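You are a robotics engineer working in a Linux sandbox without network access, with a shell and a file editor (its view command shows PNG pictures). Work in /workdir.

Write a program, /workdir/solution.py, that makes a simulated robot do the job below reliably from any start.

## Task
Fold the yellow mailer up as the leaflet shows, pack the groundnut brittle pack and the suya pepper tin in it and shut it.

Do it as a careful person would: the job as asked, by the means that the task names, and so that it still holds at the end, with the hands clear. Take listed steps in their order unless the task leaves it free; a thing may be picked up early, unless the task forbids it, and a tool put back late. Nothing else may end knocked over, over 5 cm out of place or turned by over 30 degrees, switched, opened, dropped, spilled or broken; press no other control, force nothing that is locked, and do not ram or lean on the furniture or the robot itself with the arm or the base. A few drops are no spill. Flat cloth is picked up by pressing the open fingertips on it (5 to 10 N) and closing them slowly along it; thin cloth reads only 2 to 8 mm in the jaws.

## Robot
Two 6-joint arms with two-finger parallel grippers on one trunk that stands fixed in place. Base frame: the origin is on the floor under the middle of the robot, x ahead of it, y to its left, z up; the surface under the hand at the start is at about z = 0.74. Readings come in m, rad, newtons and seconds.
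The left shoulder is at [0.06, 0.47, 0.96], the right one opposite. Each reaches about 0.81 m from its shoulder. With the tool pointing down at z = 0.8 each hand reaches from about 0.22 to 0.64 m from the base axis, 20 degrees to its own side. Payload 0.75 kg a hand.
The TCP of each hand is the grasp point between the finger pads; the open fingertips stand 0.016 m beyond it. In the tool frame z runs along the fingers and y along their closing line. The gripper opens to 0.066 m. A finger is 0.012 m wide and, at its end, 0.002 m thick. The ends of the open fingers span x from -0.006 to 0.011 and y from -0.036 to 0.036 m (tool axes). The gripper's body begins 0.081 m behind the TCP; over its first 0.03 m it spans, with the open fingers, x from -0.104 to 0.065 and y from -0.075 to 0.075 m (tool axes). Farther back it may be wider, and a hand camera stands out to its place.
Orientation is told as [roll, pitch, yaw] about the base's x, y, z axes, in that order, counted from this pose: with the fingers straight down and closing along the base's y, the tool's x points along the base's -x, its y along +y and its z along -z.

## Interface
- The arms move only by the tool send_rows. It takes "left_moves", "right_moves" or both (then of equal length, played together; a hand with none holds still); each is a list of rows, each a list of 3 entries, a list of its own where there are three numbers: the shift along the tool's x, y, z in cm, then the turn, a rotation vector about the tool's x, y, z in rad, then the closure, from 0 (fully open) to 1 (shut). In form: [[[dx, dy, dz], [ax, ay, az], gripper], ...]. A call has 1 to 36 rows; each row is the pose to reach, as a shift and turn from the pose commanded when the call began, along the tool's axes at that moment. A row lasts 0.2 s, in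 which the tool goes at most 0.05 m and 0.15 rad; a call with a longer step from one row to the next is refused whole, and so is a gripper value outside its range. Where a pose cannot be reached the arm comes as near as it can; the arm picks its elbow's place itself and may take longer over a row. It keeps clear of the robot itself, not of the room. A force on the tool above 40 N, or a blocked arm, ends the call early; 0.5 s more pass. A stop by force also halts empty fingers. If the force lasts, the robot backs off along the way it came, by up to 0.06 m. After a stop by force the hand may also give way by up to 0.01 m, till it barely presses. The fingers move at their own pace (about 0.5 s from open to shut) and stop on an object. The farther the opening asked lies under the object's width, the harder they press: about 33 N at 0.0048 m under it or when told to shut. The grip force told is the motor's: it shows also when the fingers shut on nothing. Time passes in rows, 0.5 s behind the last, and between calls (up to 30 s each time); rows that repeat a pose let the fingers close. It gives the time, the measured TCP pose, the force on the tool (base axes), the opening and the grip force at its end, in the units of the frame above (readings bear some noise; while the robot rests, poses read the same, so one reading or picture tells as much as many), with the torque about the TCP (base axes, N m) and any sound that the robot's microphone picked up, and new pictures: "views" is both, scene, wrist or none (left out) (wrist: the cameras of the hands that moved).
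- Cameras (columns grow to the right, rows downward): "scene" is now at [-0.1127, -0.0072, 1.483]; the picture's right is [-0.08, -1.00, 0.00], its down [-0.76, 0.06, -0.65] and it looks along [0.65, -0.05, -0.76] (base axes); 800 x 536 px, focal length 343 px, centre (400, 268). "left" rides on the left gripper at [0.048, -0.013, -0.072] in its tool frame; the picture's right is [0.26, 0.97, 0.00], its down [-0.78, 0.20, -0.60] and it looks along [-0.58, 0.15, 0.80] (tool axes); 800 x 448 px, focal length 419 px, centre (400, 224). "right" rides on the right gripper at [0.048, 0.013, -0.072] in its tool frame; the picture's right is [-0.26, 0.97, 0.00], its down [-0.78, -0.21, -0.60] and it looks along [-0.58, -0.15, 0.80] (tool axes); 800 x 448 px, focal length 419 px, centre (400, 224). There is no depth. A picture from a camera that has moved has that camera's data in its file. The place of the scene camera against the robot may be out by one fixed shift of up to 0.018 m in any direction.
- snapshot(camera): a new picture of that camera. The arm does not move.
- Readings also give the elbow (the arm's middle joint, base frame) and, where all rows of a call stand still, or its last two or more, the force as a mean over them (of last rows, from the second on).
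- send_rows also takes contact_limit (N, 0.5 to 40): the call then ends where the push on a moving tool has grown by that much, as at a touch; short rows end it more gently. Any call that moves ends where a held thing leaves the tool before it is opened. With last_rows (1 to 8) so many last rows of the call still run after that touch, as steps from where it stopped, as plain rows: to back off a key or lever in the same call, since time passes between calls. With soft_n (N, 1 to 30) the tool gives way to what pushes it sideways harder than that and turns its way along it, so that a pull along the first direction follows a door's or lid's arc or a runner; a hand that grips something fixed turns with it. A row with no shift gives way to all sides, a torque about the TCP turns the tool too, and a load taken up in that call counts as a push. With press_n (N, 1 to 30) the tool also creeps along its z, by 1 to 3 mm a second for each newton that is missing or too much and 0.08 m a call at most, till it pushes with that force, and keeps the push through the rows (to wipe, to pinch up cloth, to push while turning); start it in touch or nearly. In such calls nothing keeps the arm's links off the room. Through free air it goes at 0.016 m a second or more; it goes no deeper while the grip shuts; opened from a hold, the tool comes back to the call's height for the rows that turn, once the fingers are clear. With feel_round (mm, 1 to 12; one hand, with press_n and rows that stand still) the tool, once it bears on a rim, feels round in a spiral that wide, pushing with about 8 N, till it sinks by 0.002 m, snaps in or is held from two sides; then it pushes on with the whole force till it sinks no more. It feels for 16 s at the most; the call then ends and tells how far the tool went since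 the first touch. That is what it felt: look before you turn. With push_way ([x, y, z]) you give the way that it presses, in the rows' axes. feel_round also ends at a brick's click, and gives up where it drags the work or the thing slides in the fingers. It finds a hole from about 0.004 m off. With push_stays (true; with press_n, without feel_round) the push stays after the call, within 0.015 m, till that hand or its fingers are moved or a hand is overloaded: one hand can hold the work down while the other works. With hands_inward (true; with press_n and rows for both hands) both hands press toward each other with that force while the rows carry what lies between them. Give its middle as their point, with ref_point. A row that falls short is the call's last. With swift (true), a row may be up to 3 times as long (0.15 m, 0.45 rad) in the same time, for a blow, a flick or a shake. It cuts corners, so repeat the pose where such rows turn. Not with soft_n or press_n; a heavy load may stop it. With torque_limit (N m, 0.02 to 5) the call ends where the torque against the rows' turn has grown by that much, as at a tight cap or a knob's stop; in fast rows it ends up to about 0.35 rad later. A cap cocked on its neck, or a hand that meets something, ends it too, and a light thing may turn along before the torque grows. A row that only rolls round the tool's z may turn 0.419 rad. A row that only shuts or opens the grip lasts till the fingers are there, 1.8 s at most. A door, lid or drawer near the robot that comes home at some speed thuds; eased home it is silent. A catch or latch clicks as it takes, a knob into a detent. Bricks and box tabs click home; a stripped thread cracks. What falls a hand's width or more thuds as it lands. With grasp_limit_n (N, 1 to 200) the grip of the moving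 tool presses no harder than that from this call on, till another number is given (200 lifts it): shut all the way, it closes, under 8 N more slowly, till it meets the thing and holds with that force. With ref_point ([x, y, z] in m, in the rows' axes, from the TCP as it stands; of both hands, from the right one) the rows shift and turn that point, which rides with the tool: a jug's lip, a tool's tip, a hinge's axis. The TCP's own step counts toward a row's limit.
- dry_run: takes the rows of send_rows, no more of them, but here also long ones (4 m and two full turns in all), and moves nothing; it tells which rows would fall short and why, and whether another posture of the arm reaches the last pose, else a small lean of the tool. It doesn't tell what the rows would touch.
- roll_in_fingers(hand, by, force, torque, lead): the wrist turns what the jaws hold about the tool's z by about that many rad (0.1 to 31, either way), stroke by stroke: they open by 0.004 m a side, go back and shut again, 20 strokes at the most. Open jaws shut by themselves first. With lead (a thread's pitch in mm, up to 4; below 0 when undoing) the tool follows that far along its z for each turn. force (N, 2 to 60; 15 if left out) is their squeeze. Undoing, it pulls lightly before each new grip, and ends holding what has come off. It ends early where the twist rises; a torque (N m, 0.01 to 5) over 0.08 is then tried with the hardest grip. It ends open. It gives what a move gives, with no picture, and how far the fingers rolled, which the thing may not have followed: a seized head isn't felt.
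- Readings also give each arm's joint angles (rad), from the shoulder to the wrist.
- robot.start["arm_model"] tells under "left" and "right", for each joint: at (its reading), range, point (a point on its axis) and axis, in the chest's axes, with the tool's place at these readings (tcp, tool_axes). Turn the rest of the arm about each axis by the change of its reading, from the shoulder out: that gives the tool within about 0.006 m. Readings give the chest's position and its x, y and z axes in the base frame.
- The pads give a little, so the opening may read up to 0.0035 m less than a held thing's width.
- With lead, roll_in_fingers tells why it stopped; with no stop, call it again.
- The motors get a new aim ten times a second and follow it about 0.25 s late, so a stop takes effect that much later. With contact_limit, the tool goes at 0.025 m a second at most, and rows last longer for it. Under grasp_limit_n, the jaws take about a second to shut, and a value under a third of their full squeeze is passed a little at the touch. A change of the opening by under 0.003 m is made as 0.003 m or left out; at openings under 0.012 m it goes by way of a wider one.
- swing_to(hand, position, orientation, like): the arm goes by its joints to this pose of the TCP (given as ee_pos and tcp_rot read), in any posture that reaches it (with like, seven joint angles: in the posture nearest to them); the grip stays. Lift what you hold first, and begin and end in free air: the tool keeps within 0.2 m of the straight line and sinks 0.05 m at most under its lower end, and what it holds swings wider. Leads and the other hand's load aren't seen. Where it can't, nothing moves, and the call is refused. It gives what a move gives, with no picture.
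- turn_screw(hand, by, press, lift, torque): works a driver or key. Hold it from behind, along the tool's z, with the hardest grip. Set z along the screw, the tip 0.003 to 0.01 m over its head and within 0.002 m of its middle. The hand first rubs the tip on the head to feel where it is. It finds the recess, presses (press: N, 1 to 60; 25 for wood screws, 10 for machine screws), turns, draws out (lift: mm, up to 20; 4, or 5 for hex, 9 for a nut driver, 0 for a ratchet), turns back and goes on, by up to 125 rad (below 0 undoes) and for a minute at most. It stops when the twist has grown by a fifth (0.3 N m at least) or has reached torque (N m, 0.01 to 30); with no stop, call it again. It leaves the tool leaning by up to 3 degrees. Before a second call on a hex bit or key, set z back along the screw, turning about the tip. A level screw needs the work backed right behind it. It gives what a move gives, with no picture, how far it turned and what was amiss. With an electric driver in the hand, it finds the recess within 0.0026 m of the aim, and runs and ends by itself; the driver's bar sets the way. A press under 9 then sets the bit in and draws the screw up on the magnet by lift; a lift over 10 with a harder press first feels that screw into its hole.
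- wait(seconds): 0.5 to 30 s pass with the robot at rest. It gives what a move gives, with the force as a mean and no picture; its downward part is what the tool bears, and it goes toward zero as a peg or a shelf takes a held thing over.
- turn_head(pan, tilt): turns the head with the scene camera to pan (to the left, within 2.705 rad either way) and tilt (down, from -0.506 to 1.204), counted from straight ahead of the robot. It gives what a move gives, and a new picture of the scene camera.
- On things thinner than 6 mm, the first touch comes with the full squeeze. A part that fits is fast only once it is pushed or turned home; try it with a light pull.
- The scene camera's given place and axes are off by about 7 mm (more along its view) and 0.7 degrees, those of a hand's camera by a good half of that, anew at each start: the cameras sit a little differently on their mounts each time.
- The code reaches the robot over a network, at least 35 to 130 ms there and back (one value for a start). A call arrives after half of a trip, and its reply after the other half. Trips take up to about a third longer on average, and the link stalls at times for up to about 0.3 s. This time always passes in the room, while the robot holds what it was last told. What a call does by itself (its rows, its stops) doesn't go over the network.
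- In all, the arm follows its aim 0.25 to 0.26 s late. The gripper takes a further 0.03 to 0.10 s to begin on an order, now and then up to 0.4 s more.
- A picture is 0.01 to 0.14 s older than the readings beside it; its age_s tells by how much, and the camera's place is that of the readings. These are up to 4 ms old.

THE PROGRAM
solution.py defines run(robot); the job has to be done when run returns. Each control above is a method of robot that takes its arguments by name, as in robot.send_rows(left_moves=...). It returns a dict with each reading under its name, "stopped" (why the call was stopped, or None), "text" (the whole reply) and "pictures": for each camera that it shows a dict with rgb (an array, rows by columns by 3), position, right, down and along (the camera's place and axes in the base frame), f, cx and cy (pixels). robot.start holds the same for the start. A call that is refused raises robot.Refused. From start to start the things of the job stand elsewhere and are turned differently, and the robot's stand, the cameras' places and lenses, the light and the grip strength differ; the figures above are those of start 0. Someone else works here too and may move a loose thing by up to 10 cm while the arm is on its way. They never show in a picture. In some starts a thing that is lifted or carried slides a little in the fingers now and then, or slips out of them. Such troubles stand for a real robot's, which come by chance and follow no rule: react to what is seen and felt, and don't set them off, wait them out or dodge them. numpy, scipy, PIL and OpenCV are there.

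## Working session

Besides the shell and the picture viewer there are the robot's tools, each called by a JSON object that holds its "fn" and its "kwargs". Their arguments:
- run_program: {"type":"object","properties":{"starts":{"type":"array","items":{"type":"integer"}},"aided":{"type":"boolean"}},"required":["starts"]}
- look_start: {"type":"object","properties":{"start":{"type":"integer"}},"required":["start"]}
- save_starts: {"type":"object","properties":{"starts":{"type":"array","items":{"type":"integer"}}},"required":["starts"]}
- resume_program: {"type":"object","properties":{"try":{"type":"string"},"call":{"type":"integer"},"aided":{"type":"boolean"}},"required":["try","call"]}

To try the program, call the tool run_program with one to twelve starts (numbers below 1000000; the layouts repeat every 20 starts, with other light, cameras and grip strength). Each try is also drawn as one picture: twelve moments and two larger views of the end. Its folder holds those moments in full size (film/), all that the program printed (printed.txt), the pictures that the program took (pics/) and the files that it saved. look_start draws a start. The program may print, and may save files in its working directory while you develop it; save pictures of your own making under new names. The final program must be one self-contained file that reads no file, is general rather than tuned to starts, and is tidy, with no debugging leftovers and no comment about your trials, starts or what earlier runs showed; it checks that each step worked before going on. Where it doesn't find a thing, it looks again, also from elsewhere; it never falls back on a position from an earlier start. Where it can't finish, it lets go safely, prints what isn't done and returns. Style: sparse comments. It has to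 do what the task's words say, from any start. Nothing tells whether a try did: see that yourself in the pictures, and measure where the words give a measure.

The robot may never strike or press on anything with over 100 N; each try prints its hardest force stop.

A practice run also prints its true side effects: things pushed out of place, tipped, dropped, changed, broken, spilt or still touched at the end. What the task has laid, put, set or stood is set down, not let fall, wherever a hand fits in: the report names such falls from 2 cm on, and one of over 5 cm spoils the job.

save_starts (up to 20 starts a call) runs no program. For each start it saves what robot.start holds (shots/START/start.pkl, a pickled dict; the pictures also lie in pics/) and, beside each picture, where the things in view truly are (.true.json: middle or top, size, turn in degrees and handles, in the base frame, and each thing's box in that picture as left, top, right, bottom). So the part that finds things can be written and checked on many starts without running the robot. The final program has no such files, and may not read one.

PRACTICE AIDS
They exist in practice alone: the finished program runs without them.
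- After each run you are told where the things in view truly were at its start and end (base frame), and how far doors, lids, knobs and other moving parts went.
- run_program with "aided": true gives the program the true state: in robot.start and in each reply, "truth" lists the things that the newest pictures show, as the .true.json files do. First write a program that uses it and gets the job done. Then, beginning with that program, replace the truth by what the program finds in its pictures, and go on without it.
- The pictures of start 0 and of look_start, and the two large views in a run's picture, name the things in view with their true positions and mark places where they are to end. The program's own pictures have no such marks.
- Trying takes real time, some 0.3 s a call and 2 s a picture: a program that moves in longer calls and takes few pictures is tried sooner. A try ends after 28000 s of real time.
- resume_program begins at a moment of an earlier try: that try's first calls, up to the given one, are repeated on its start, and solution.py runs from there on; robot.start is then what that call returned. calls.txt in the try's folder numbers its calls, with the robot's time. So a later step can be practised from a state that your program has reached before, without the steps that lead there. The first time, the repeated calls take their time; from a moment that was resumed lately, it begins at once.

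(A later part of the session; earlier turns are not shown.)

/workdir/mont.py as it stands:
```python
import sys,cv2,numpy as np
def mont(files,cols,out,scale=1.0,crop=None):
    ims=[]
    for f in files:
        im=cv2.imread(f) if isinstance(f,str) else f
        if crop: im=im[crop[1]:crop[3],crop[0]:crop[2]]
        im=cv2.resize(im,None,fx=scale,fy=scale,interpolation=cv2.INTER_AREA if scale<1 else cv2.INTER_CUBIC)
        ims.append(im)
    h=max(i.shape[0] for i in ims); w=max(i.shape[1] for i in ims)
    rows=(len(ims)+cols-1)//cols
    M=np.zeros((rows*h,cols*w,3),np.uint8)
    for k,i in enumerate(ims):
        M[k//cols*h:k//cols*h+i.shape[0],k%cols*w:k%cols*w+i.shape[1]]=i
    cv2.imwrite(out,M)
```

```bash
cd /workdir && cat src/b_vision.py src/b2_fit.py src/b3_goods.py
```

```text
# ---------------------------------------------------------------- pictures

class View:
    """A picture and the pose of its camera: R turns base axes into camera axes, t is its place."""

    def __init__(self, picture, pose=None, zoom=1):
        self.rgb = picture["rgb"]
        self.f = picture["f"]
        self.centre = vec(picture["cx"], picture["cy"]) - 0.5
        self.R, self.t = pose or (nearest_rotation([picture["right"], picture["down"], picture["along"]]),
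                                  vec(*picture["position"]) * 1000)
        self.soft = cv2.GaussianBlur(self.rgb.astype(np.float32), (0, 0), 0.7)
        self.zoom = zoom
        red, green, blue = self.soft.transpose(2, 0, 1)
        self.yellow = green - blue
        self.level = np.percentile(self.yellow, 99)
        self.shade = np.log(green + 10)
        self.grey = np.abs(red - blue) + np.abs(self.yellow) < 0.35 * red + 6
        self.card = np.clip((self.yellow - 0.54 * (red - blue)) / (0.1 * np.abs(red - blue) + 2), -1, 1) * ~self.grey
        self.card[green > 1.1 * red + 3] = -1
        self.arms = cv2.morphologyEx(np.uint8(self.grey & (red < self.level)), cv2.MORPH_OPEN, np.ones((3 * zoom, 3 * zoom)))
        self.arms = cv2.dilate(self.arms, np.ones((7, 7)))

    def project(self, points, pose=None):
        R, t = pose or (self.R, self.t)
        c = (points - t) @ R.T
        return c[..., :2] / np.maximum(c[..., 2:], 1) * self.f + self.centre

    def depth(self, points):
        return (points - self.t) @ self.R[2]

    def inside(self, pixels, margin=4):
        high, wide = self.yellow.shape
        return (pixels.min(-1) > margin) & (pixels[..., 0] < wide - 1 - margin) & (pixels[..., 1] < high - 1 - margin)

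    def on_plane(self, pixels, z):
        rays = np.c_[(np.atleast_2d(pixels) - self.centre) / self.f, np.ones(len(np.atleast_2d(pixels)))] @ self.R
        return self.t + rays * ((z - self.t[2]) / rays[:, 2:])

    def across(self, points, along, outward):
        """Pixels of edge points, and the unit directions that cross the edges outward there."""
        pixels = self.project(points)
        tangent = self.project(points + along) - pixels
        normal = tangent[:, ::-1] * [1, -1] / (np.linalg.norm(tangent, axis=1, keepdims=True) + 1e-9)
        return pixels, normal * np.sign(((self.project(points + outward) - pixels) * normal).sum(1, keepdims=True))


def find_drops(image, pixels, normals, reach, cap=np.inf, blind=None):
    """Along each normal, the offset in pixels and the height of the best drop in the image."""
    s = np.arange(-reach - 1, reach + 1.1, 0.5)
    where = (pixels[:, None] + normals[:, None] * s[:, None])[..., ::-1].transpose(2, 0, 1)
    profile = map_coordinates(image, where, order=1, mode="nearest")
    drop, s = profile[:, :-4] - profile[:, 4:], s[2:-2]
    if blind is not None:
        drop *= 1 - map_coordinates(blind, where, order=0, mode="nearest")[:, 2:-2]
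    k = np.clip(np.argmax(np.minimum(drop, cap) * (1 - 0.3 * np.abs(s) / reach), 1), 1, len(s) - 2)
    a, b, c = (drop[np.arange(len(k)), k + i] for i in (-1, 0, 1))
    return s[k] + 0.5 * np.clip(0.5 * (a - c) / np.minimum(a - 2 * b + c, -1e-6), -1, 1), b


def shifted(pose, d):
    return pose[0] @ rotm(-d[3:]), pose[1] + d[:3]


def difference(pose, origin):
    return np.r_[pose[1] - origin[1], rotv(pose[0].T @ origin[0])]


def pull_camera(view, points, targets, normals, usable, scale, origin, stiffness):
    """Moves the camera so that the points fall on their target edges. Gives the misses and the information matrix."""
    steps = np.diag([.01] * 3 + [1e-5] * 3)
    for _ in range(3):
        pixels = view.project(points)
        miss = ((targets - pixels) * normals).sum(1)
        J = np.array([((view.project(points, shifted((view.R, view.t), d)) - pixels) * normals).sum(1) / d.sum()
                      for d in steps]).T
        weight = usable / (1 + (miss / scale) ** 2) ** 2
        info = J.T @ (J * weight[:, None])
        d = np.linalg.solve(info + np.diag(stiffness),
                            J.T @ (weight * miss) - stiffness * difference((view.R, view.t), origin))
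        view.R, view.t = shifted((view.R, view.t), d)
    return ((targets - view.project(points)) * normals).sum(1), info


FINGER_EDGES = np.array([[[-1.56, 0.03, 16], [-18.98, 4.73, -34]],
                         [[-2.1, 0.01, 16], [6.5, 0.08, 16]],
                         [[8.24, 2.25, 16], [16.56, 18.94, -24]]])


def find_mount(pictures, mount, width):
    """The hand camera's pose on its gripper, from the outline of the open fingers."""
    view = View(dict(pictures[0], rgb=np.max([p["rgb"] for p in pictures], 0)), mount)
    red = view.soft[..., 0]
    points, along, outward = [], [], []
    for side in (1, -1):
        for a, b in (FINGER_EDGES + [0, width / 2, 0]) * [1, side, 1]:
            for f in np.linspace(.08, .9, 12):
                points.append(a + f * (b - a))
                along.append(unit(b - a))
                outward.append(unit(points[-1] - [2, side * (width / 2 + 2), -5]))
    points, along, outward = np.array(points), np.array(along), np.array(outward)
    for reach in (45, 30, 20, 12, 8, 5, 4, 4):
        pixels, normals = view.across(points, along, outward)
        offset, drop = find_drops(-np.log(red + 25) if reach > 4 else -red / 60, pixels, normals, reach)
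        usable = (drop > 0.2) & view.inside(pixels, 6)
        pull_camera(view, points, pixels + normals * offset[:, None], normals, usable, max(1, reach / 3), mount,
                    max(reach ** 2 / 8, 1) / vec(4, 4, 4, .007, .007, .007) ** 2)
    LOG('mount', view.t, usable.mean())  #DBG
    return view.R, view.t


# ---------------------------------------------------------------- the flat blank

# The right half, seen from above: x to the right from the middle of the base, y toward the lid.
OUTLINE = np.array([
    (0, -112.5), (8.1, -114.8), (10.5, -123.4), (95, -123.6), (95, -121.6), (123.5, -119.8), (148.8, -106), (149, -65.8),
    (144.2, -61.8), (144, -60.4), (163.3, -60.5), (163.2, -56.5), (232.5, -53.5), (232.7, -41), (235.8, -39), (235.8, -22),
    (232.5, -20), (232.5, 20), (235.8, 22), (235.8, 39), (232.5, 41), (232.4, 53.6), (163.3, 56.8), (163.3, 60.8),
    (144, 60.8), (143.9, 62.1), (148.7, 66.1), (148.8, 106.2), (123.8, 120.1), (94.9, 122), (92.7, 127.3), (98.5, 128.9),
    (110.8, 135.8), (122.8, 147.4), (133.4, 161.1), (142, 175), (142.1, 212.1), (87.3, 231.5), (87.1, 238.4), (82, 238.4),
    (81.9, 280), (77.5, 287.7), (72.5, 293.2), (62.8, 296.8), (0, 296.8)])
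BLANK = np.r_[OUTLINE, OUTLINE[-2:0:-1] * [-1, 1]]
BASE = np.array([(98, 59, 0), (98, -59, 0), (-98, -59, 0), (-98, 59, 0)])
SLOT = np.array([(88.6, 18.8), (88.6, 43.4), (93, 43.4), (93, 18.8)])
SLOTS = [(SLOT * [sx, sy])[::sx * sy] for sx in (1, -1) for sy in (1, -1)]


# Each panel: its parent, a point of its crease, the way it lies from there when flat, and its corners.
PANELS = {
    "base": (None, (0, 0), (0, 0), [(-98.2, -59), (98.2, -59), (98.2, 59), (-98.2, 59)]),
    "front wall": ("base", (0, -59), (0, -1), [(95, -59), (-95, -59), *BLANK[-3:], *OUTLINE[:4]]),
    "back wall": ("base", (0, 59), (0, 1), [(-95, 59), (95, 59), (95, 123.9), (-95, 123.9)]),
    "lid": ("back wall", (0, 123.9), (0, 1), [(-86.9, 123.9), (86.9, 123.9), (86.9, 238.4), (-86.9, 238.4)]),
    "tuck flap": ("lid", (0, 238.4), (0, 1), BLANK[39:50])}
for _side, _s in (("right", 1), ("left", -1)):
    for _name, _parent, _x, _corners in (
            ("front ear", "front wall", 95, [(95, -62), *OUTLINE[4:9]]),
            ("back ear", "back wall", 95, [(95, 62), *OUTLINE[25:30]]),
            ("lid wing", "lid", 86.9, [(86.9, 126.6), *OUTLINE[30:38]]),
            ("outer wall", "base", 98.2, [(98.2, 60.6), (98.2, -60.6), (163.3, -60.6), (163.3, 60.6)]),
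            ("wall top", _side + " outer wall", 163.3, [(163.3, 56.7), (163.3, -56.7), (170.1, -56.4), (170.1, 56.4)]),
            ("inner wall", _side + " wall top", 170.1, [(170.1, 56.4), (170.1, -56.4), *OUTLINE[12:22]])):
        PANELS[f"{_side} {_name}"] = _parent, (_s * _x, 0), (_s, 0), (np.array(_corners) * [_s, 1])[::_s]


def fold(angles):
    """For each panel, the rotation and the shift that take it from the flat blank to where these angles put it."""
    frames = {"base": (np.eye(3), np.zeros(3))}
    for name, (parent, point, out, _) in PANELS.items():
        if parent:
            R, t = frames[parent]
            Q, point = turn(np.cross(vec(*out, 0), Z), angles.get(name, 0)), vec(*point, CARD / 2)
            frames[name] = R @ Q, t + R @ (point - Q @ point)
    return frames


def edge_samples(polygon, spacing=3.0):
    points, along = [], []
    for a, b in zip(polygon, np.roll(polygon, -1, 0)):
        length = np.linalg.norm(b - a)
        count = int((length - 3) / spacing)
        for f in (np.arange(count) + 0.5) / max(count, 1):
            points.append(a + unit(b - a) * (1.5 + f * (length - 3)))
            along.append(unit(b - a))
    return np.array(points).reshape(-1, 2), np.array(along).reshape(-1, 2)


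class Place:
    """Where the mailer's base lies on the table."""

    def __init__(self, x, y, yaw):
        self.values = vec(x, y, yaw)
        self.origin, self.R = vec(x, y, TABLE), turn(Z, yaw)

    def at(self, *p):
        return self.origin + self.R @ vec(*p)

    def points(self, local):
        return self.origin + np.asarray(local, float) @ self.R.T

    def local(self, p):
        return (p - self.origin) @ self.R


def search_blank(view):
    """The rough place of the flat blank, by sliding its outline over the picture as seen from above."""
    cell = 4.0
    xs, ys = np.arange(-100, 1000, cell), np.arange(-640, 640, cell)
    grid = np.stack([*np.meshgrid(xs, ys), np.full((len(ys), len(xs)), TABLE + CARD)], -1)
    pixels = view.project(grid).astype(np.float32)
    soft = cv2.remap(view.soft, pixels[..., 0], pixels[..., 1], cv2.INTER_LINEAR)
    yellow = soft[..., 1] - soft[..., 2]
    middle = (np.abs(grid[..., 0] - 400) < 250) & (np.abs(grid[..., 1]) < 300)
    level = np.percentile(yellow[middle], 92)
    colourless = soft.max(2) - soft.min(2) < 0.2 * level
    evidence = np.where(yellow > 0.6 * level, 1, np.where(colourless, 0, -1)).astype(np.float32)
    best = (0, None)
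    for yaw in range(-180, 180, 3):
        shape = np.zeros((171, 171), np.float32)
        cv2.fillPoly(shape, [np.int32(BLANK @ turn(Z, yaw)[:2, :2].T / cell * 16 + 85 * 16)], 1, shift=4)
        _, score, _, (i, j) = cv2.minMaxLoc(cv2.filter2D(evidence, -1, shape, borderType=cv2.BORDER_CONSTANT))
        if score / shape.sum() > best[0]:
            best = score / shape.sum(), Place(xs[i], ys[j], yaw)
    return best


def fit_blank(view, place, reaches):
    """Corrects the view's camera pose by the blank's edges. Gives the information matrix, and how many edge points fit."""
    samples = [edge_samples(polygon) for polygon in [BLANK] + SLOTS]
    flat, along = (np.vstack([s[k] for s in samples]) for k in (0, 1))
    outer = np.arange(len(flat)) < len(samples[0][0])
    points = place.points(np.c_[flat, np.full(len(flat), CARD)])
    along = np.c_[along, np.zeros(len(flat))] @ place.R.T
    level = np.percentile(view.yellow, 98)
    dark = (view.soft.max(2) < 0.42 * level + 10).astype(np.uint8)
    dark = cv2.dilate(cv2.morphologyEx(dark, cv2.MORPH_OPEN, np.ones((9, 9))), np.ones((9, 9)))
    origin = view.R, view.t
    for reach in reaches:
        coarse = reach > 8
        pixels, normals = view.across(points, along, np.cross(along, Z))
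        offset, drop = find_drops(view.yellow, pixels, normals, reach, 0.3 * level if coarse else np.inf, dark)
        usable = (view.depth(points) > 30) & view.inside(pixels) & (drop > 0.15 * level) & (outer | (not coarse))
        miss, info = pull_camera(view, points, pixels + normals * offset[:, None], normals, usable, max(0.6, reach / 4),
                                 origin, (reach ** 2 / 4 if coarse else 0.1) / vec(10, 10, 10, .05, .05, .05) ** 2)
    return info, (usable & (np.abs(miss) < 1)).sum()


def whitener(info, floor):
    return np.linalg.cholesky(np.linalg.inv(np.linalg.inv(info / 2 + 1e-6 * np.eye(6)) + np.diag(floor ** 2))).T


def calibrate(shots, mounts, place):
    """Finds joint offsets, camera mounts and the blank's place from hand pictures (arm, joints, view, place, info)."""
    arms = list(mounts)
    floor = vec(1, 1, 1, .0025, .0025, .0025)
    weights = [whitener(shot[4], floor) for shot in shots]
    spread = np.tile(np.r_[.008, .008, .012, .03, .03, .04, .7, .7, .7, .006, .006, .006], len(arms))

    def apply(x):
        for arm, part in zip(arms, (x[3:] * spread).reshape(-1, 12)):
            arm.offset, arm.mount = part[:6], shifted(mounts[arm], part[6:])
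        return Place(*(place.values + x[:3]))

    def misses(x):
        now = apply(x)
        out = []
        for (arm, joints, view, then, _), weight in zip(shots, weights):
            R, t = arm.camera(joints)
            back = then.R @ now.R.T
            out.append(weight @ difference((R @ back.T, then.origin + back @ (t - now.origin)), (view.R, view.t)))
        return np.array(out)

    x, trust = np.zeros(3 + len(spread)), np.ones(len(shots))
    for _ in range(3):
        x = least_squares(lambda v: np.r_[(misses(v) * trust[:, None]).ravel(), v[:3] / [12, 12, 2], v[3:]], x,
                          max_nfev=5).x
        size = np.linalg.norm(misses(x), axis=1)
        trust = 1 / (1 + (size / 6) ** 2)
    LOG('cal', size, x[3:])  #DBG
    return apply(x)


def calibrate_arms(taken, guess):
    """Calibrates the arms by their (joints, picture) pairs of the flat blank. Gives the blank's exact place."""
    mounts, place = {}, guess
    for arm, pairs in taken.items():
        arm.mount = mounts[arm] = find_mount([picture for _, picture in pairs], arm.mount, arm.width)
    for reaches in ((60, 45, 35, 25, 18, 12, 8, 5, 4, 3), (18, 12, 8, 5, 4, 3)):
        shots = []
        for arm, pairs in taken.items():
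            for joints, picture in pairs:
                view = View(picture, arm.camera(joints))
                info, count = fit_blank(view, place, reaches)
                if count > 60:
                    shots.append((arm, joints, view, place, info))
        if any(sum(shot[0] is arm for shot in shots) < 2 for arm in taken):
            raise Failed("the hand cameras do not make out the blank")
        place = calibrate(shots, mounts, guess)
    for arm in taken:
        arm.q = arm.q + arm.offset
    return place


# ---------------------------------------------------------------- the mailer as it is being folded

NAMES = list(PANELS)
FLAT = np.full((880, 1000), -1, np.int8)
for _k, _name in enumerate(NAMES):
    cv2.fillPoly(FLAT, [np.int32((np.array(PANELS[_name][3]) + [250, 130]) * 32 - 8)], _k, shift=4)
RIMS = [edge_samples(np.array(PANELS[name][3], float), 4.0) for name in NAMES]


def family(name):
    """A panel and all that hang on it."""
    return [name] + [n for child in NAMES if PANELS[child][0] == name for n in family(child)]


def placed(place, angles):
    return {name: (place.R @ R, place.origin + place.R @ t) for name, (R, t) in fold(angles).items()}


def cast(view, frames, pixels, behind=None):
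    """For each pixel, the number of the panel that it shows (-1: none, -2: a cut edge) and its distance."""
    rays = np.c_[(pixels - view.centre) / view.f, np.ones(len(pixels))] @ view.R
    shown, depth = (a.copy() for a in behind) if behind else (np.full(len(pixels), -1), np.full(len(pixels), np.inf))
    for name, (R, t) in frames.items():
        k, eye, way = NAMES.index(name), R.T @ (view.t - t), R.T @ rays.T
        near = CARD * (eye[2] > CARD / 2)
        for z, label in ((near, k), (CARD - near, -2)):
            s = (z - eye[2]) / (way[2] + 1e-9)
            hit = FLAT[np.clip((eye[1] + 130 + s * way[1]) * 2, 0, 879).astype(int),
                       np.clip((eye[0] + 250 + s * way[0]) * 2, 0, 999).astype(int)] == k
            hit &= (s > 0) & (s < depth)
            shown[hit], depth[hit] = label, s[hit]
    return shown, depth


def mismatch(view, pixels, shown):
    """How badly these pixels agree with the panels that they should show."""
    card, shade = (image[pixels[:, 1], pixels[:, 0]] for image in (view.card, view.shade))
    yellow, other = np.maximum(card, 0), np.maximum(-card, 0)
    mean = np.bincount(shown + 2, yellow * shade) / (np.bincount(shown + 2, yellow) + 1e-6)
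    uneven = np.minimum(np.abs(shade - mean[shown + 2]) / 0.4, 1)
    return np.where(shown == -1, yellow, 0.6 * yellow * uneven + other * np.where(shown == -2, 0.3, 1)).sum()


def pixels_round(view, points, count):
    """About so many evenly spread pixels that cover these points."""
    corners = view.project(points[view.depth(points) > 20]).reshape(-1, 2)
    size = np.array(view.card.shape[::-1])
    low, high = np.clip(corners.min(0, initial=1e4) - 4, 0, size), np.clip(corners.max(0, initial=-1e4) + 4, 0, size)
    step = max(1.0, np.sqrt(np.prod(np.maximum(high - low, 0)) / count))
    return np.stack(np.meshgrid(*(np.arange(a, b, step).astype(int) for a, b in zip(low, high))), -1).reshape(-1, 2)


def corners_of(frames, names):
    return np.vstack([np.c_[PANELS[n][3], np.zeros(len(PANELS[n][3]))] @ frames[n][0].T + frames[n][1] for n in names])


def search_angle(views, place, angles, name, low, high):
    """The angle of one crease, between these bounds, that agrees best with the pictures."""
    tried = np.linspace(low, high, 2 + int((high - low) / 3))
    moving = family(name)
    frames = [placed(place, {**angles, name: a}) for a in tried]
    costs = np.zeros(len(tried))
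    for view in views:
        pixels = pixels_round(view, np.vstack([corners_of(f, moving) for f in frames]), 9000)
        if len(pixels):
            behind = cast(view, {n: f for n, f in frames[0].items() if n not in moving}, pixels)
            costs += [mismatch(view, pixels, cast(view, {n: f[n] for n in moving}, pixels, behind)[0]) for f in frames]
    return tried[np.argmin(costs + 0.02 * np.abs(tried - angles[name]))]


def search_place(view, place, angles, reach):
    """The place, within this reach, at which the mailer's outline covers the yellow best."""
    pixels = pixels_round(view, corners_of(placed(place, angles), NAMES), np.inf)
    low, high = pixels.min(0) - 30, pixels.max(0) + 30
    pixels = np.stack(np.meshgrid(*(np.arange(a, b) for a, b in zip(low, high))), -1)
    card = cv2.copyMakeBorder(view.card, *[200] * 4, cv2.BORDER_CONSTANT)
    best = (-np.inf, place)
    for yaw in np.arange(-3, 4) * reach / 12:
        frames = placed(Place(*(place.values + [0, 0, yaw])), angles)
        shape = (cast(view, frames, pixels.reshape(-1, 2))[0] != -1).reshape(pixels.shape[:2]).astype(np.float32)
        r = int(reach / 2.4)
        area = card[low[1] + 200 - r:high[1] + 200 + r, low[0] + 200 - r:high[0] + 200 + r]
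        _, score, _, at = cv2.minMaxLoc(cv2.matchTemplate(area, shape, cv2.TM_CCORR))
        if score > best[0]:
            middle = view.on_plane(view.project(place.origin) + at - r, TABLE)[0]
            best = score, Place(*middle[:2], place.values[2] + yaw)
    return best[1]


def edge_equations(view, place, angles, reach):
    """For the panels' edges in sight: how each moves with the place and the angles, and how far off it is seen."""
    frames = placed(place, angles)
    points, along, outward, owner = [], [], [], []
    for k, (R, t) in enumerate(frames[name] for name in NAMES):
        flat, way = RIMS[k]
        points.append(np.c_[flat, np.full(len(flat), CARD * ((view.t - t) @ R[:, 2] > CARD / 2))] @ R.T + t)
        along.append(way @ R[:, :2].T)
        outward.append(np.cross(along[-1], R[:, 2]))
        owner.append(np.full(len(flat), k))
    points, along, outward, owner = map(np.concatenate, (points, along, outward, owner))
    pixels, normals = view.across(points, along, outward)
    own, beyond = (cast(view, frames, pixels + s * normals)[0] for s in (-1.2, 0.5))
    facing = np.array([frames[name][0][:, 2] for name in NAMES])
    flush = (beyond >= 0) & (np.abs((facing[beyond] * facing[owner]).sum(1)) > 0.9)
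    seen = (own == owner) & ~flush & view.inside(pixels) & (view.depth(points) > 30)
    points, along, owner, pixels, normals, beyond = (a[seen] for a in (points, along, owner, pixels, normals, beyond))
    (offset, drop), (offset2, rise) = (find_drops(s * view.yellow, pixels, normals, reach, 0.3 * view.level, view.arms) for s in (1, -1))
    rising = (beyond >= 0) & (rise > drop)
    offset, drop = np.where(rising, offset2, offset), np.where(rising, rise, drop)
    weight = np.clip(drop / view.level / 0.25 - 0.3, 0, 1) * np.where(beyond == -1, 1, 0.3)
    weight *= np.linalg.norm(view.project(points + 4 * along) - pixels, axis=1).clip(0, 2) / 2
    motions = [X + 0 * points, Y + 0 * points, np.cross(np.radians(Z), points - place.origin)]
    for name in NAMES[1:]:
        (R, t), (_, point, out, _) = frames[name], PANELS[name]
        moved = np.isin(owner, [NAMES.index(n) for n in family(name)])[:, None]
        motions.append(moved * np.cross(R @ np.radians(np.cross(vec(*out, 0), Z)), points - t - R @ vec(*point, CARD / 2)))
    return np.array([((view.project(points + m) - pixels) * normals).sum(1) for m in motions]).T, offset, weight


def fit_mailer(views, place, angles, spread):
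    """Refines the place and the angles. Gives them, and the share of the edges that then fit in the first view."""
    x = first = np.r_[place.values, [angles[name] for name in NAMES[1:]]]
    stiffness = 1 / np.r_[10, 10, 3, [spread.get(name, 2) for name in NAMES[1:]]] ** 2
    for reach in (4, 3, 2, 2):
        found = []
        for view in views:
            J, offset, weight = edge_equations(view, place, angles, reach * view.zoom)
            found.append((J / view.zoom, offset / view.zoom, weight))
        J, offset, weight = map(np.concatenate, zip(*found))
        d = np.zeros(len(x))
        for _ in range(3):
            w = 0.5 * weight / (1 + ((offset - J @ d) / (reach / 3)) ** 2) ** 2
            d = np.linalg.solve(J.T @ (J * w[:, None]) + np.diag(stiffness), J.T @ (w * offset) + stiffness * (first - x))
        x = x + d
        place, angles = Place(*x[:3]), dict(zip(NAMES[1:], x[3:]))
    J, offset, weight = found[0]
    return place, angles, (weight * (np.abs(offset - J @ d) < 0.8)).sum() / (weight.sum() + 5)


# ---------------------------------------------------------------- the goods and the leaflet

THICK = 19.0


class Good:
    """One of the two things to be packed. Its place's x runs along its length."""

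    def __init__(self, name, outline, squeeze, bay):
        self.name, self.squeeze, self.bay = name, squeeze, bay
        self.round, self.width = len(outline) > 4, np.ptp(np.array(outline)[:, 1])
        self.corners = np.array([(x, y, z) for x, y in outline for z in (0, THICK)])
        self.place = self.arm = self.grasp = None

    def colour(self, view, ground):
        """The pixels that show this thing's green, or a red that is redder than what lies at the ground points."""
        red, green, blue = view.soft.transpose(2, 0, 1)
        own = (green > 1.05 * red + 2) & (green > blue + 2)
        if self.round:
            warm = red - blue > 0.2 * red + 6
            pixels = view.project(ground[view.depth(ground) > 20])
            column, row = pixels[view.inside(pixels)].astype(int).T
            hue, pallor = (green - blue) / np.maximum(red - blue, 1), (green + 5) / (red + 1)
            usual = lambda image, default: np.percentile(np.r_[image[row, column][warm[row, column]], default], 35)
            own = warm & ((hue < 0.8 * usual(hue, 0.35) - 0.05) | (pallor < 0.8 * usual(pallor, 0.65)))
        return cv2.morphologyEx(np.uint8(own), cv2.MORPH_CLOSE, np.ones((2 * view.zoom + 3,) * 2)) > 0

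    def find(self, view):
        """The rough place of the biggest patch of this thing's colour over the table, if there is one."""
        table = np.stack(np.meshgrid(np.arange(220, 700, 8), np.arange(-500, 500, 8), TABLE), -1).reshape(-1, 3)
        column, row = np.clip(view.project(table), 0, np.array(view.card.shape[::-1]) - 1).astype(int).T
        _, _, stats, middles = cv2.connectedComponentsWithStats(np.uint8(self.colour(view, table[view.card[row, column] < 0])))
        spots = view.on_plane(middles[1:], TABLE + THICK)
        areas = stats[1:, cv2.CC_STAT_AREA] * (view.depth(spots) / view.f) ** 2
        likely = (areas > 300) & (areas < 7000) & (np.abs(spots[:, 0] - 500) < 340) & (np.abs(spots[:, 1]) < 560)
        if likely.any():
            return Place(*spots[np.argmax(areas * likely), :2], 0)

    def fit(self, view, place, turned=90):
        """Moves the outline onto the thing in the picture. Gives its place and how much of it shows the thing's colour."""
        own = self.colour(view, place.points([(48 * cos(a), 48 * sin(a), 0) for a in range(0, 360, 6)]))
        evidence = np.where(own, 1, np.where(view.grey, 0.3 * (1 - view.arms), np.where(view.card > 0, -0.3 * self.round, -1)))

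        def inside(x, image):
            hull = cv2.convexHull(np.float32(view.project(Place(*x).points(self.corners))))[:, 0]
            low = np.clip(hull.min(0).astype(int) - 2, 0, None)
            part = image[low[1]:max(0, int(hull[:, 1].max()) + 3), low[0]:max(0, int(hull[:, 0].max()) + 3)]
            if not part.size:
                return 0.0, 1.0
            mask = cv2.fillConvexPoly(np.zeros(part.shape, np.uint8), np.int32((hull - low) * 16), 255, cv2.LINE_AA, 4) / 255
            return (mask * part).sum(), cv2.contourArea(hull)

        x = place.values
        turns = [0] if self.round else np.arange(-turned, turned + 1, 15)
        x = max((x + [0, 0, a] for a in turns), key=lambda v: inside(v, evidence)[0])
        for step in (8, 8, 4, 4, 2, 2, 1, 1, 0.5):
            for way in np.eye(3)[:3 - self.round]:
                x = max((x + k * step * way for k in (0, -1, 1)), key=lambda v: inside(v, evidence)[0])
        return Place(*x), np.divide(*inside(x, own))


def leaflet_distances(view):
    """A function that tells how far points on the table are from the white of the leaflet."""
    cell, low = 4.0, vec(100, -700)
    xs, ys = np.arange(200) * cell + low[0], np.arange(350) * cell + low[1]
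    pixels = view.project(np.stack([*np.meshgrid(xs, ys), np.full((len(ys), len(xs)), TABLE)], -1)).astype(np.float32)
    soft = cv2.remap(view.soft, pixels[..., 0], pixels[..., 1], cv2.INTER_LINEAR)
    white = (soft[..., 2] > 0.62 * soft[..., 0]) & (soft[..., 1] > 0.9 * view.level) & (xs > 300) & (np.abs(ys[:, None]) < 520)
    count, labels, stats, _ = cv2.connectedComponentsWithStats(cv2.morphologyEx(np.uint8(white), cv2.MORPH_CLOSE, np.ones((3, 3))))
    free = np.ones(white.shape, np.uint8)
    for k in range(1, count):
        if stats[k, cv2.CC_STAT_AREA] * cell ** 2 > 6000:
            cv2.fillConvexPoly(free, cv2.convexHull(np.int32(np.argwhere(labels == k)[:, ::-1])), 0)
    distances = cell * (cv2.distanceTransform(free, cv2.DIST_L2, 5) - cv2.distanceTransform(1 - free, cv2.DIST_L2, 5))
    return lambda points: map_coordinates(distances, ((points[:, :2] - low) / cell).T[::-1], order=1, mode="nearest")
```

```bash
cd /workdir && python3 sm.py 064; cat lg; cat mk.py; cat sh.py; cat ed.py; ls -d */ | head -20
```

```text
064_start101 |1@12 T T |2@36 S |3@42 pry spat over |4@68 ears ears |5@100 back rs rs roll seat |6@159 rs roll seat |7@182 T T |8@204 wings tuck |9@220 in in in in FAILED
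064_start102 |1@12 T T |2@36 S |3@42 pry spat over |4@68 ears [!stopped in row 8 (left hand):] ears ears |5@111 back rs rs roll seat |6@174 rs roll seat |7@197 T T |8@219 wings tuck |9@235 in |10@244
064_start103 |1@12 T [!the suya pepper tin has been m] T T |2@45 S |3@51 pry spat over |4@77 ears ears |5@109 S back rs rs roll seat <q0.81 d6.2,48.9> <q0.85 d7.2,49.0> [!out of reach] <q0.65 d4.0,17.6> [!the mailer has been moved] FAILED
064_start105 |1@12 T T |2@36 S S |3@47 pry pry pry spat over [!stopped in row 26 (right hand)] S over |4@98 ears ears |5@130 back rs rs roll seat |6@189 shift rs roll seat |7@219 T T |8@241 wings tuck |9@257 in <q0.81 d9.0,70.9> in <q0.56 d-94.7,62.1> in <q0.48 d-3.8,48.2> <q0.40 d-179.3,29.8> <q0.67 d-140.3,7.8> |10@286
064_start107 |1@12 T T |2@36 S |3@42 pry pry spat over [!stopped in row 25 (right hand)] S <q0.75 d-1.4,7.2> over |4@89 ears ears |5@121 back rs rs roll seat |6@180 shift rs rs roll seat |7@215 T T |8@237 wings tuck |9@253 in in <q0.88 d71.4,0.5> in [!out of reach] <q0.89 d70.2,0.9> |10@279
064_start108 |1@12 T T |2@36 S S |3@47 pry spat over |4@73 ears ears |5@105 S back rs rs roll seat |6@169 rs rs roll seat |7@197 T T |8@219 wings tuck |9@235 in |10@244
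#!/bin/bash
R=$(ls -d /workdir/runs/* | tail -1); [ -n "$1" ] && R=$(ls -d /workdir/runs/$1* | tail -1)
grep -v '^left [0-9]\|^right [0-9]' $R/log.txt | cut -c1-${2:-230}; grep -i -A12 traceback $R/printed.txt
# mk.py exp MARK runprefix file.py | mk.py final | mk.py [first last [runprefix]]  -> solution.py   (env SNAP=0 leaves the extra snapshots out)
import sys,glob,base64,os,re
F=['a_core','b_vision','b2_fit','b3_goods','c_task','d_fold','e_pack','f_run']
S={f:open(f'/workdir/src/{f}.py').read().strip('\n')+'\n\n\n' for f in F+['dbg']}
def build(first=0,last=9,blob='',snap=1,clear=0,exp=''):
    return S['a_core']+S['dbg']+''.join(S[f] for f in F[1:])+exp+'\nEXP=%d\n'%bool(exp)+'_reg()\nFIRST,LAST,SNAP,CLEAR=%d,%d,%d,%d\nBLOB=%r\n'%(first,last,snap,clear,blob)
if __name__=='__main__':
    a=sys.argv[1:]
    if a==['final']: out=''.join(l for l in ''.join(S[f] for f in F).splitlines(True) if '#DBG' not in l).rstrip('\n')+'\n'
    elif a[0]=='exp':
        R=sorted(glob.glob('runs/'+a[2]+'*'))[-1]; print(R,[l for l in open(R+'/log.txt') if l.startswith('== checkpoint %s '%a[1])])
        out=build(0,0,base64.b64encode(open(f'{R}/state_{a[1]}.pkl','rb').read()).decode(),exp=open(a[3]).read())
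    else:
        first,last=(int(a[0]),int(a[1])) if a else (0,9); blob=''
        if first:
            R=sorted(glob.glob('runs/'+a[2]+'*'))[-1]; blob=base64.b64encode(open(f'{R}/state_{first}.pkl','rb').read()).decode()
            print(R,[l for l in open(R+'/log.txt') if l.startswith('== checkpoint %d '%first)])
        out=build(first,last,blob,int(os.environ.get('SNAP',1)))
    open('solution.py','w').write(out); compile(out,'s','exec'); print(out.count('\n'),'lines')
import sys,glob,os
from mont import *
# sh.py run|last cols scale kind[:i,j,k | :a-b]   (indices into the list of that kind's pictures)
R=sys.argv[1]
R=sorted(glob.glob('runs/*'))[-1] if R=='last' else sorted(glob.glob('runs/'+R+'*'))[-1]
cols=int(sys.argv[2]); sc=float(sys.argv[3])
if os.path.exists('m1.png'): os.remove('m1.png')
N={'r':'right','l':'left','s':'scene','a':'*'}; fs=[]
for i in sys.argv[4:]:
    al=[f for f in sorted(glob.glob(f'{R}/pics/*_{N[i[0]]}.png')) if '/000_' not in f]
    fs+=al if len(i)==1 else sum([eval('al[%s]'%k) if ':' in k else [al[int(k)]] for k in i[1:].split(',')],[])
ims=[]
for f in fs:
    im=cv2.imread(f)
    if 'scene' in f: im=cv2.resize(im[150:374,200:600],None,fx=2,fy=2,interpolation=cv2.INTER_CUBIC)
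    cv2.putText(im,os.path.basename(f)[:5],(5,30),0,1,(255,255,255),2); ims.append(im)
mont(ims,cols,'m1.png',sc)
def sub(p,*pairs):
    p='/workdir/src/'+p+'.py'; s=open(p).read()
    for a,b in zip(pairs[::2],pairs[1::2]):
        assert s.count(a)>=1,(p,a)
        s=s.replace(a,b)
    open(p,'w').write(s)
def method(p,name,text):
    import re
    p='/workdir/src/'+p+'.py'; s=open(p).read()
    m=re.search(r'^( *)def %s\(.*?(?=^\1(def |@)|^\S|\Z)'%name,s,re.S|re.M); assert m,name
    old=m.group(0); tail=old[len(old.rstrip('\n')):]
    open(p,'w').write(s[:m.start()]+(text.strip('\n')+tail if text else '')+s[m.end():])
old/
pics/
runs/
shots/
src/
start0/
```

```bash
cd /workdir && for s in 101 102 105 107 108; do echo "=== $s"; ./lg 064_start$s 210 | sed -n '/checkpoint 9/,$p' | head -24; done
```

```text
=== 101
== checkpoint 9 call 220 t 625.1 clicks 4
221 tuck_in:15 |R p(-23 -36 191) e(-1 1 -0) F(-1 1 2) w66 |L p(-20 80 51) e(2 -0 -1) F(2 3 2) w0  REACH left 0 [ 0.6  1.2  0.7  1.   1.4 -0.2]  
222 tuck_in:16 |L p(-23 67 52) e(-1 1 -0) F(7 13 -5) w0   
223 tuck_in:19 |R p(-26 -51 97) e(-4 -6 3) F(7 -10 5) w66 |L p(-23 70 56) e(-1 4 4) F(-1 1 -1) w0   # M(371 -9 741)y-94 t0 lid=58 tuck=98 lw=88 rw=88 
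224 tuck_in:23 |R p(-26 -51 81) e(-4 -2 13) F(-1 -1 14) w66 |L p(-22 69 57) e(-0 3 5) F(4 8 -3) w0   # M(372 -11 741)y-93 t0 F=91 lid=59 tuck=105 
225 tuck_in:25 |L p(-215 104 121) e(-3 4 -1) F(2 12 -5) w0  REACH left 0 [ 0.5  1.2  0.7  1.   1.4 -0.2]  
226 tuck_in:29 |R p(-22 1 72) e(-0 4 5) F(9 -4 20) w65   # M(367 -13 741)y-93 t0 lid=87 tuck=47 lw=89 rw=89 
228 tuck_in:34 |R p(-21 -0 134) e(1 3 -3) F(0 1 -5) w66   # M(367 -12 741)y-93 t0 lid=70 tuck=48 
229 rest:3   
  look3 r0 q0.91 (375 -12 -94) d(0.2 2.8 -0.7) lid=68/70 tuck=47/48
230 tuck_in:15 |R p(-21 -87 100) e(1 -0 -3) F(0 -0 2) w66 |L p(-21 78 50) e(1 -2 -2) F(-1 -4 2) w0  REACH left 0 [ 0.5  1.2  0.6  1.   1.5 -0.1]  
231 tuck_in:16 |L p(-22 65 51) e(-0 -1 -1) F(8 14 -5) w0  REACH left 0 [ 0.6  1.2  0.8  1.   1.4 -0.2]  
232 tuck_in:19 |R p(-26 -54 91) e(-4 -9 -3) F(9 -13 1) w66 |L p(-26 71 56) e(-4 5 4) F(-1 2 -2) w0   # M(376 -8 742)y-94 t0 lid=73 tuck=73 
233 tuck_in:23 |R p(-22 -59 62) e(0 -9 -5) F(-5 0 -1) w66 |L p(-24 72 59) e(-2 6 7) F(-2 -1 -1) w0   # M(378 -12 741)y-91 t0 lid=84 tuck=69 
234 tuck_in:25 |L p(-211 100 125) e(1 0 3) F(3 12 -4) w0  REACH left 0 [ 0.5  1.2  0.6  1.   1.5 -0.1]  # M(380 -12 741)y-91 t0 tuck=67 
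235 tuck_in:29 |R p(-21 3 72) e(1 6 6) F(7 -4 21) w65   # M(381 -10 741)y-91 t0 lid=87 tuck=45 
237 tuck_in:34 |R p(-19 -1 136) e(3 2 -1) F(0 -0 -4) w66   # M(382 -9 741)y-91 t0 lid=70 tuck=48 
238 rest:3   
  look3 r0 q0.90 (389 -9 -92) d(0.2 2.2 -0.7) lid=68/70 tuck=48/48
239 tuck_in:15 |R p(-21 -89 101) e(1 -3 -1) F(-1 -0 3) w66 |L p(-21 79 51) e(1 -1 -1) F(-0 1 1) w0  REACH left 0 [ 0.4  1.2  0.6  1.   1.5 -0.1]  
240 tuck_in:16 |L p(-23 66 51) e(-1 -0 -1) F(8 15 -5) w0  REACH left 0 [ 0.6  1.2  0.7  1.   1.4 -0.2]  
241 tuck_in:19 |R p(-24 -52 92) e(-2 -7 -2) F(9 -11 2) w66 |L p(-26 72 53) e(-4 6 1) F(0 6 -3) w0   # M(392 -5 742)y-91 t0 lid=72 tuck=73 
242 tuck_in:23 |R p(-22 -58 63) e(-0 -9 -5) F(-6 2 -0) w66 |L p(-25 72 55) e(-3 6 3) F(-1 1 -2) w0   # M(392 -6 741)y-90 t0 lid=84 tuck=70 
243 tuck_in:25 |L p(-211 101 121) e(1 1 -1) F(2 12 -5) w0  REACH left 0 [ 0.4  1.2  0.6  1.   1.5 -0.1]  # M(394 -6 741)y-90 t0 tuck=67 
=== 102
== checkpoint 9 call 235 t 654.8 clicks 4
236 tuck_in:15 |R p(-23 -33 196) e(-1 -1 0) F(-1 1 3) w66 |L p(-20 79 53) e(2 -1 1) F(2 1 2) w0  REACH left 0 [ 0.6  1.2  0.8  1.   1.3 -0.2]  
237 tuck_in:16 |L p(-21 66 52) e(1 0 -0) F(8 15 -6) w0   
238 tuck_in:19 |R p(-24 -45 96) e(-2 1 2) F(6 -9 3) w66 |L p(-22 68 54) e(-0 2 2) F(-2 1 -4) w0   # M(375 -12 741)y-92 t0 lid=54 tuck=112 lw=88 rw=88 
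239 tuck_in:23 |R p(-22 -49 69) e(0 -0 2) F(-8 4 4) w66 |L p(-21 67 55) e(1 1 3) F(4 7 -2) w0   # B=91 lid=66 tuck=114 lw=89 rw=89 
240 tuck_in:25 |L p(-212 103 123) e(0 3 1) F(2 12 -4) w0  REACH left 0 [ 0.6  1.2  0.8  1.   1.3 -0.2]  # M(375 -13 741)y-92 t0 F=90 lid=67 tuck=113 
241 tuck_in:29 |R p(-23 4 76) e(-1 7 9) F(2 -2 12) w66   # M(369 -10 742)y-92 t0 B=90 lid=82 tuck=96 
243 tuck_in:34 |R p(-20 -1 137) e(2 2 -0) F(-1 -0 -5) w66   # M(368 -10 741)y-92 t0 F=89 B=91 lid=91 tuck=88 
244 rest:3   
  look3 r0 q0.92 (371 -8 -92) d(0.7 2.2 0.1) lid=88/91 tuck=115/88
== checkpoint 10 call 244 t 706.7 clicks 4
=== 105
== checkpoint 9 call 257 t 707.9 clicks 4
258 tuck_in:15 |R p(-23 -14 212) e(-1 -1 5) F(-7 7 3) w66 |L p(-23 82 52) e(-1 2 -0) F(-6 -10 4) w0   
259 tuck_in:16 |L p(-23 68 52) e(-1 2 0) F(6 12 -5) w0   
260 tuck_in:19 |R p(-21 -31 107) e(1 15 13) F(3 -4 13) w66 |L p(-17 60 52) e(5 -6 0) F(6 11 -5) w0   # M(353 -6 751)y-89 t10 lid=24 tuck=88 li=97 rt=85 ri=94 lw=81 
261 tuck_in:23 |R p(-22 -41 80) e(-0 8 12) F(-6 4 11) w66 |L p(-19 64 53) e(3 -2 1) F(2 1 -2) w0   # M(353 -5 741)y-88 t0 tuck=113 rw=81 
262 tuck_in:25 |L p(-212 103 121) e(0 3 -1) F(1 10 -4) w0   # lw=82 
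263 tuck_in:29 |R p(-25 17 100) e(-3 20 33) F(11 -5 35) w66   # M(342 -10 742)y-82 t0 lid=10 tuck=110 lw=52 rw=53 
265 tuck_in:34 |R p(-21 -2 135) e(1 1 -2) F(-1 1 -5) w66   # M(315 1 747)y-91 t3 lid=4 tuck=86 lw=51 rw=52 
266 rest:3   # M(325 -31 741)y-87 t0 lid=15 tuck=58 
  look3 r35 q0.81 (391 -32 -87) d(9.0 70.9 0.2) lid=55/15 tuck=63/58
267 tuck_in:15 |R p(-20 -77 122) e(2 -3 -1) F(1 -1 4) w66 |L p(-21 78 54) e(1 -2 2) F(-8 -11 3) w0  REACH left 0 [ 0.6  1.2  0.7  1.   1.3 -0.1]  # B=89 tuck=65 
268 tuck_in:16 |L p(-21 66 52) e(1 -0 -0) F(10 13 -6) w0   # tuck=66 
269 tuck_in:19 |R p(-22 -41 98) e(-0 4 4) F(2 -4 5) w66 |L p(-18 61 52) e(4 -5 -0) F(3 3 -3) w0   # M(328 -31 757)y-86 t15 lid=16 tuck=126 
270 tuck_in:23 |R p(-23 -40 88) e(-1 9 21) F(0 3 18) w66 |L p(-20 64 53) e(2 -2 1) F(2 3 -5) w0   # M(327 -31 752)y-86 t10 lid=19 tuck=134 lt=85 li=94 
271 tuck_in:25 |L p(-211 100 123) e(1 -0 1) F(3 10 -4) w0  REACH left 0 [ 0.6  1.2  0.7  1.   1.3 -0.1]  # M(327 -31 751)y-86 t10 
272 tuck_in:29 |R p(-24 14 96) e(-2 17 29) F(9 -5 31) w66   # M(330 -31 762)y-86 t20 B=88 lid=26 tuck=118 lt=94 li=85 rt=95 ri=85 
274 tuck_in:34 |R p(-23 -3 137) e(-1 1 0) F(-1 1 -4) w66   # M(336 -29 742)y-87 t0 lid=6 tuck=81 lt=95 rw=42 
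275 rest:3   # M(332 -128 742)y-73 t0 B=89 lid=15 tuck=63 
  look3 r130 q0.56 (385 -27 -88) d(-94.7 62.1 -14.3) lid=58/15 tuck=35/63
276 tuck_in:15 |R p(-23 -84 136) e(-1 -2 -0) F(-2 0 2) w66 |L p(-17 77 51) e(5 -3 -1) F(-9 -10 3) w0   # M(335 -123 742)y-77 t0 lid=22 tuck=64 lw=41 
277 tuck_in:16 |L p(-20 67 50) e(2 1 -2) F(9 13 -6) w0   # tuck=65 
278 tuck_in:19 |R p(-18 -35 96) e(4 10 2) F(6 -7 2) w66 |L p(-17 59 54) e(5 -7 2) F(-0 -1 -3) w0   # M(382 -134 742)y-93 t0 lid=25 tuck=102 
279 tuck_in:23 |R p(-19 -41 75) e(3 8 7) F(-6 7 7) w66 |L p(-20 65 56) e(2 -1 4) F(2 3 -2) w0   # M(380 -134 742)y-92 t0 B=90 lid=28 tuck=108 li=84 ri=84 lw=36 rw=38 
280 tuck_in:25 |L p(-213 101 123) e(-1 1 1) F(3 11 -3) w0   # tuck=107 lw=31 
=== 107
== checkpoint 9 call 253 t 713.9 clicks 4
254 tuck_in:15 |R p(-22 -37 194) e(-0 -2 -0) F(-1 2 4) w66 |L p(-20 78 52) e(2 -2 0) F(1 2 3) w0   
255 tuck_in:16 |L p(-21 66 52) e(1 0 0) F(7 11 -5) w0   
256 tuck_in:19 |R p(-23 -43 97) e(-1 3 3) F(6 -9 5) w66 |L p(-21 68 55) e(1 2 3) F(2 6 -3) w0   # M(375 -1 741)y-91 t0 lid=52 tuck=113 lw=88 rw=88 
257 tuck_in:23 |R p(-21 -47 69) e(1 2 2) F(-10 6 3) w66 |L p(-21 67 56) e(1 1 4) F(6 9 -4) w0   # B=91 lid=65 tuck=115 
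258 tuck_in:25 |L p(-211 102 122) e(1 2 -0) F(2 10 -4) w0   # M(375 -2 741)y-91 t0 lid=66 tuck=114 lw=89 rw=89 
259 tuck_in:29 |R p(-21 10 84) e(1 13 17) F(12 -8 26) w66   # M(369 -1 742)y-91 t1 lid=72 tuck=103 
261 tuck_in:34 |R p(-22 -2 136) e(-0 1 -0) F(0 1 -4) w66   # M(368 1 741)y-91 t0 B=90 lid=71 tuck=102 
262 rest:3   
  look3 r0 q0.91 (372 -0 -91) d(0.6 2.2 -0.4) lid=68/71 tuck=120/102
263 tuck_in:15 |R p(-18 -41 76) e(4 1 1) F(4 -1 6) w66 |L p(-20 78 53) e(2 -2 1) F(1 2 3) w0   # M(375 99 741)y-111 t0 F=89 B=91 lid=81 tuck=98 
264 tuck_in:16 |L p(-21 67 52) e(1 1 -0) F(7 12 -6) w0   # lid=82 tuck=97 
265 tuck_in:19 |R p(-21 -45 92) e(1 1 -2) F(8 -5 0) w66 |L p(-21 65 52) e(1 -1 0) F(5 7 -5) w0   # M(376 102 741)y-111 t0 lid=85 tuck=94 rt=81 
266 tuck_in:23 |R p(-17 -49 65) e(5 -0 -2) F(-5 3 3) w66 |L p(-21 65 52) e(1 -1 0) F(4 6 -4) w0   # M(377 103 741)y-111 t0 
267 tuck_in:25 |L p(-211 101 123) e(1 1 1) F(3 10 -4) w0   
268 tuck_in:29 |R p(-20 -2 67) e(2 1 -0) F(9 -5 19) w65   # M(378 106 741)y-111 t0 lid=91 tuck=88 
270 tuck_in:34 |R p(-22 -1 138) e(-0 2 1) F(0 -0 -4) w66   # M(379 107 741)y-111 t0 
271 rest:3   
  look3 r35 q0.88 (358 39 -109) d(71.4 0.5 0.8) lid=62/91 tuck=113/88
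272 tuck_in:15 |R p(-20 -47 86) e(2 -0 -1) F(4 -0 2) w66 |L p(-39 69 62) e(-15 -4 11) F(-4 -14 3) w0  REACH left 21 [ 0.5  1.6 -0.2  1.   1.9  0. ] left hand out of reach, approached as far as the arm can: row 
STOPPED out of reach
273 withdraw:5 |R p(-20 -47 85) e(2 -0 -2) F(3 0 3) w66   
274 withdraw:9 |R p(-6 -72 150) e(-0 -0 -0) F(-2 -0 -5) w66   
275 withdraw:12 |R p(266 85 216) e(0 1 -9) F(-5 6 -1) w66   
=== 108
== checkpoint 9 call 235 t 666.6 clicks 4
236 tuck_in:15 |R p(-23 -35 196) e(-1 -1 1) F(-1 1 3) w66 |L p(-20 79 53) e(2 -1 1) F(-6 -9 3) w0   
237 tuck_in:16 |L p(-21 66 51) e(1 -0 -1) F(7 11 -6) w0   
238 tuck_in:19 |R p(-24 -45 98) e(-2 1 4) F(5 -8 5) w66 |L p(-23 68 54) e(-1 2 2) F(-2 -0 -3) w0   # M(369 -1 741)y-90 t0 lid=52 tuck=110 lw=88 rw=88 
239 tuck_in:23 |R p(-23 -50 71) e(-1 -1 3) F(-5 3 4) w66 |L p(-21 66 54) e(1 -0 2) F(0 2 -3) w0   # M(369 -2 741)y-90 t0 B=91 lid=66 tuck=112 
240 tuck_in:25 |L p(-211 101 122) e(1 1 -0) F(3 10 -4) w0   
241 tuck_in:29 |R p(-20 3 68) e(2 6 1) F(9 -5 17) w65   # M(362 -3 741)y-89 t0 lid=91 tuck=88 lw=89 rw=89 
243 tuck_in:34 |R p(-22 0 139) e(-0 3 2) F(-1 1 -4) w66   # lid=92 
244 rest:3   
  look3 r0 q0.93 (366 -4 -89) d(-0.8 3.0 -0.5) lid=87/92 tuck=86/88
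== checkpoint 10 call 244 t 718.6 clicks 4
```

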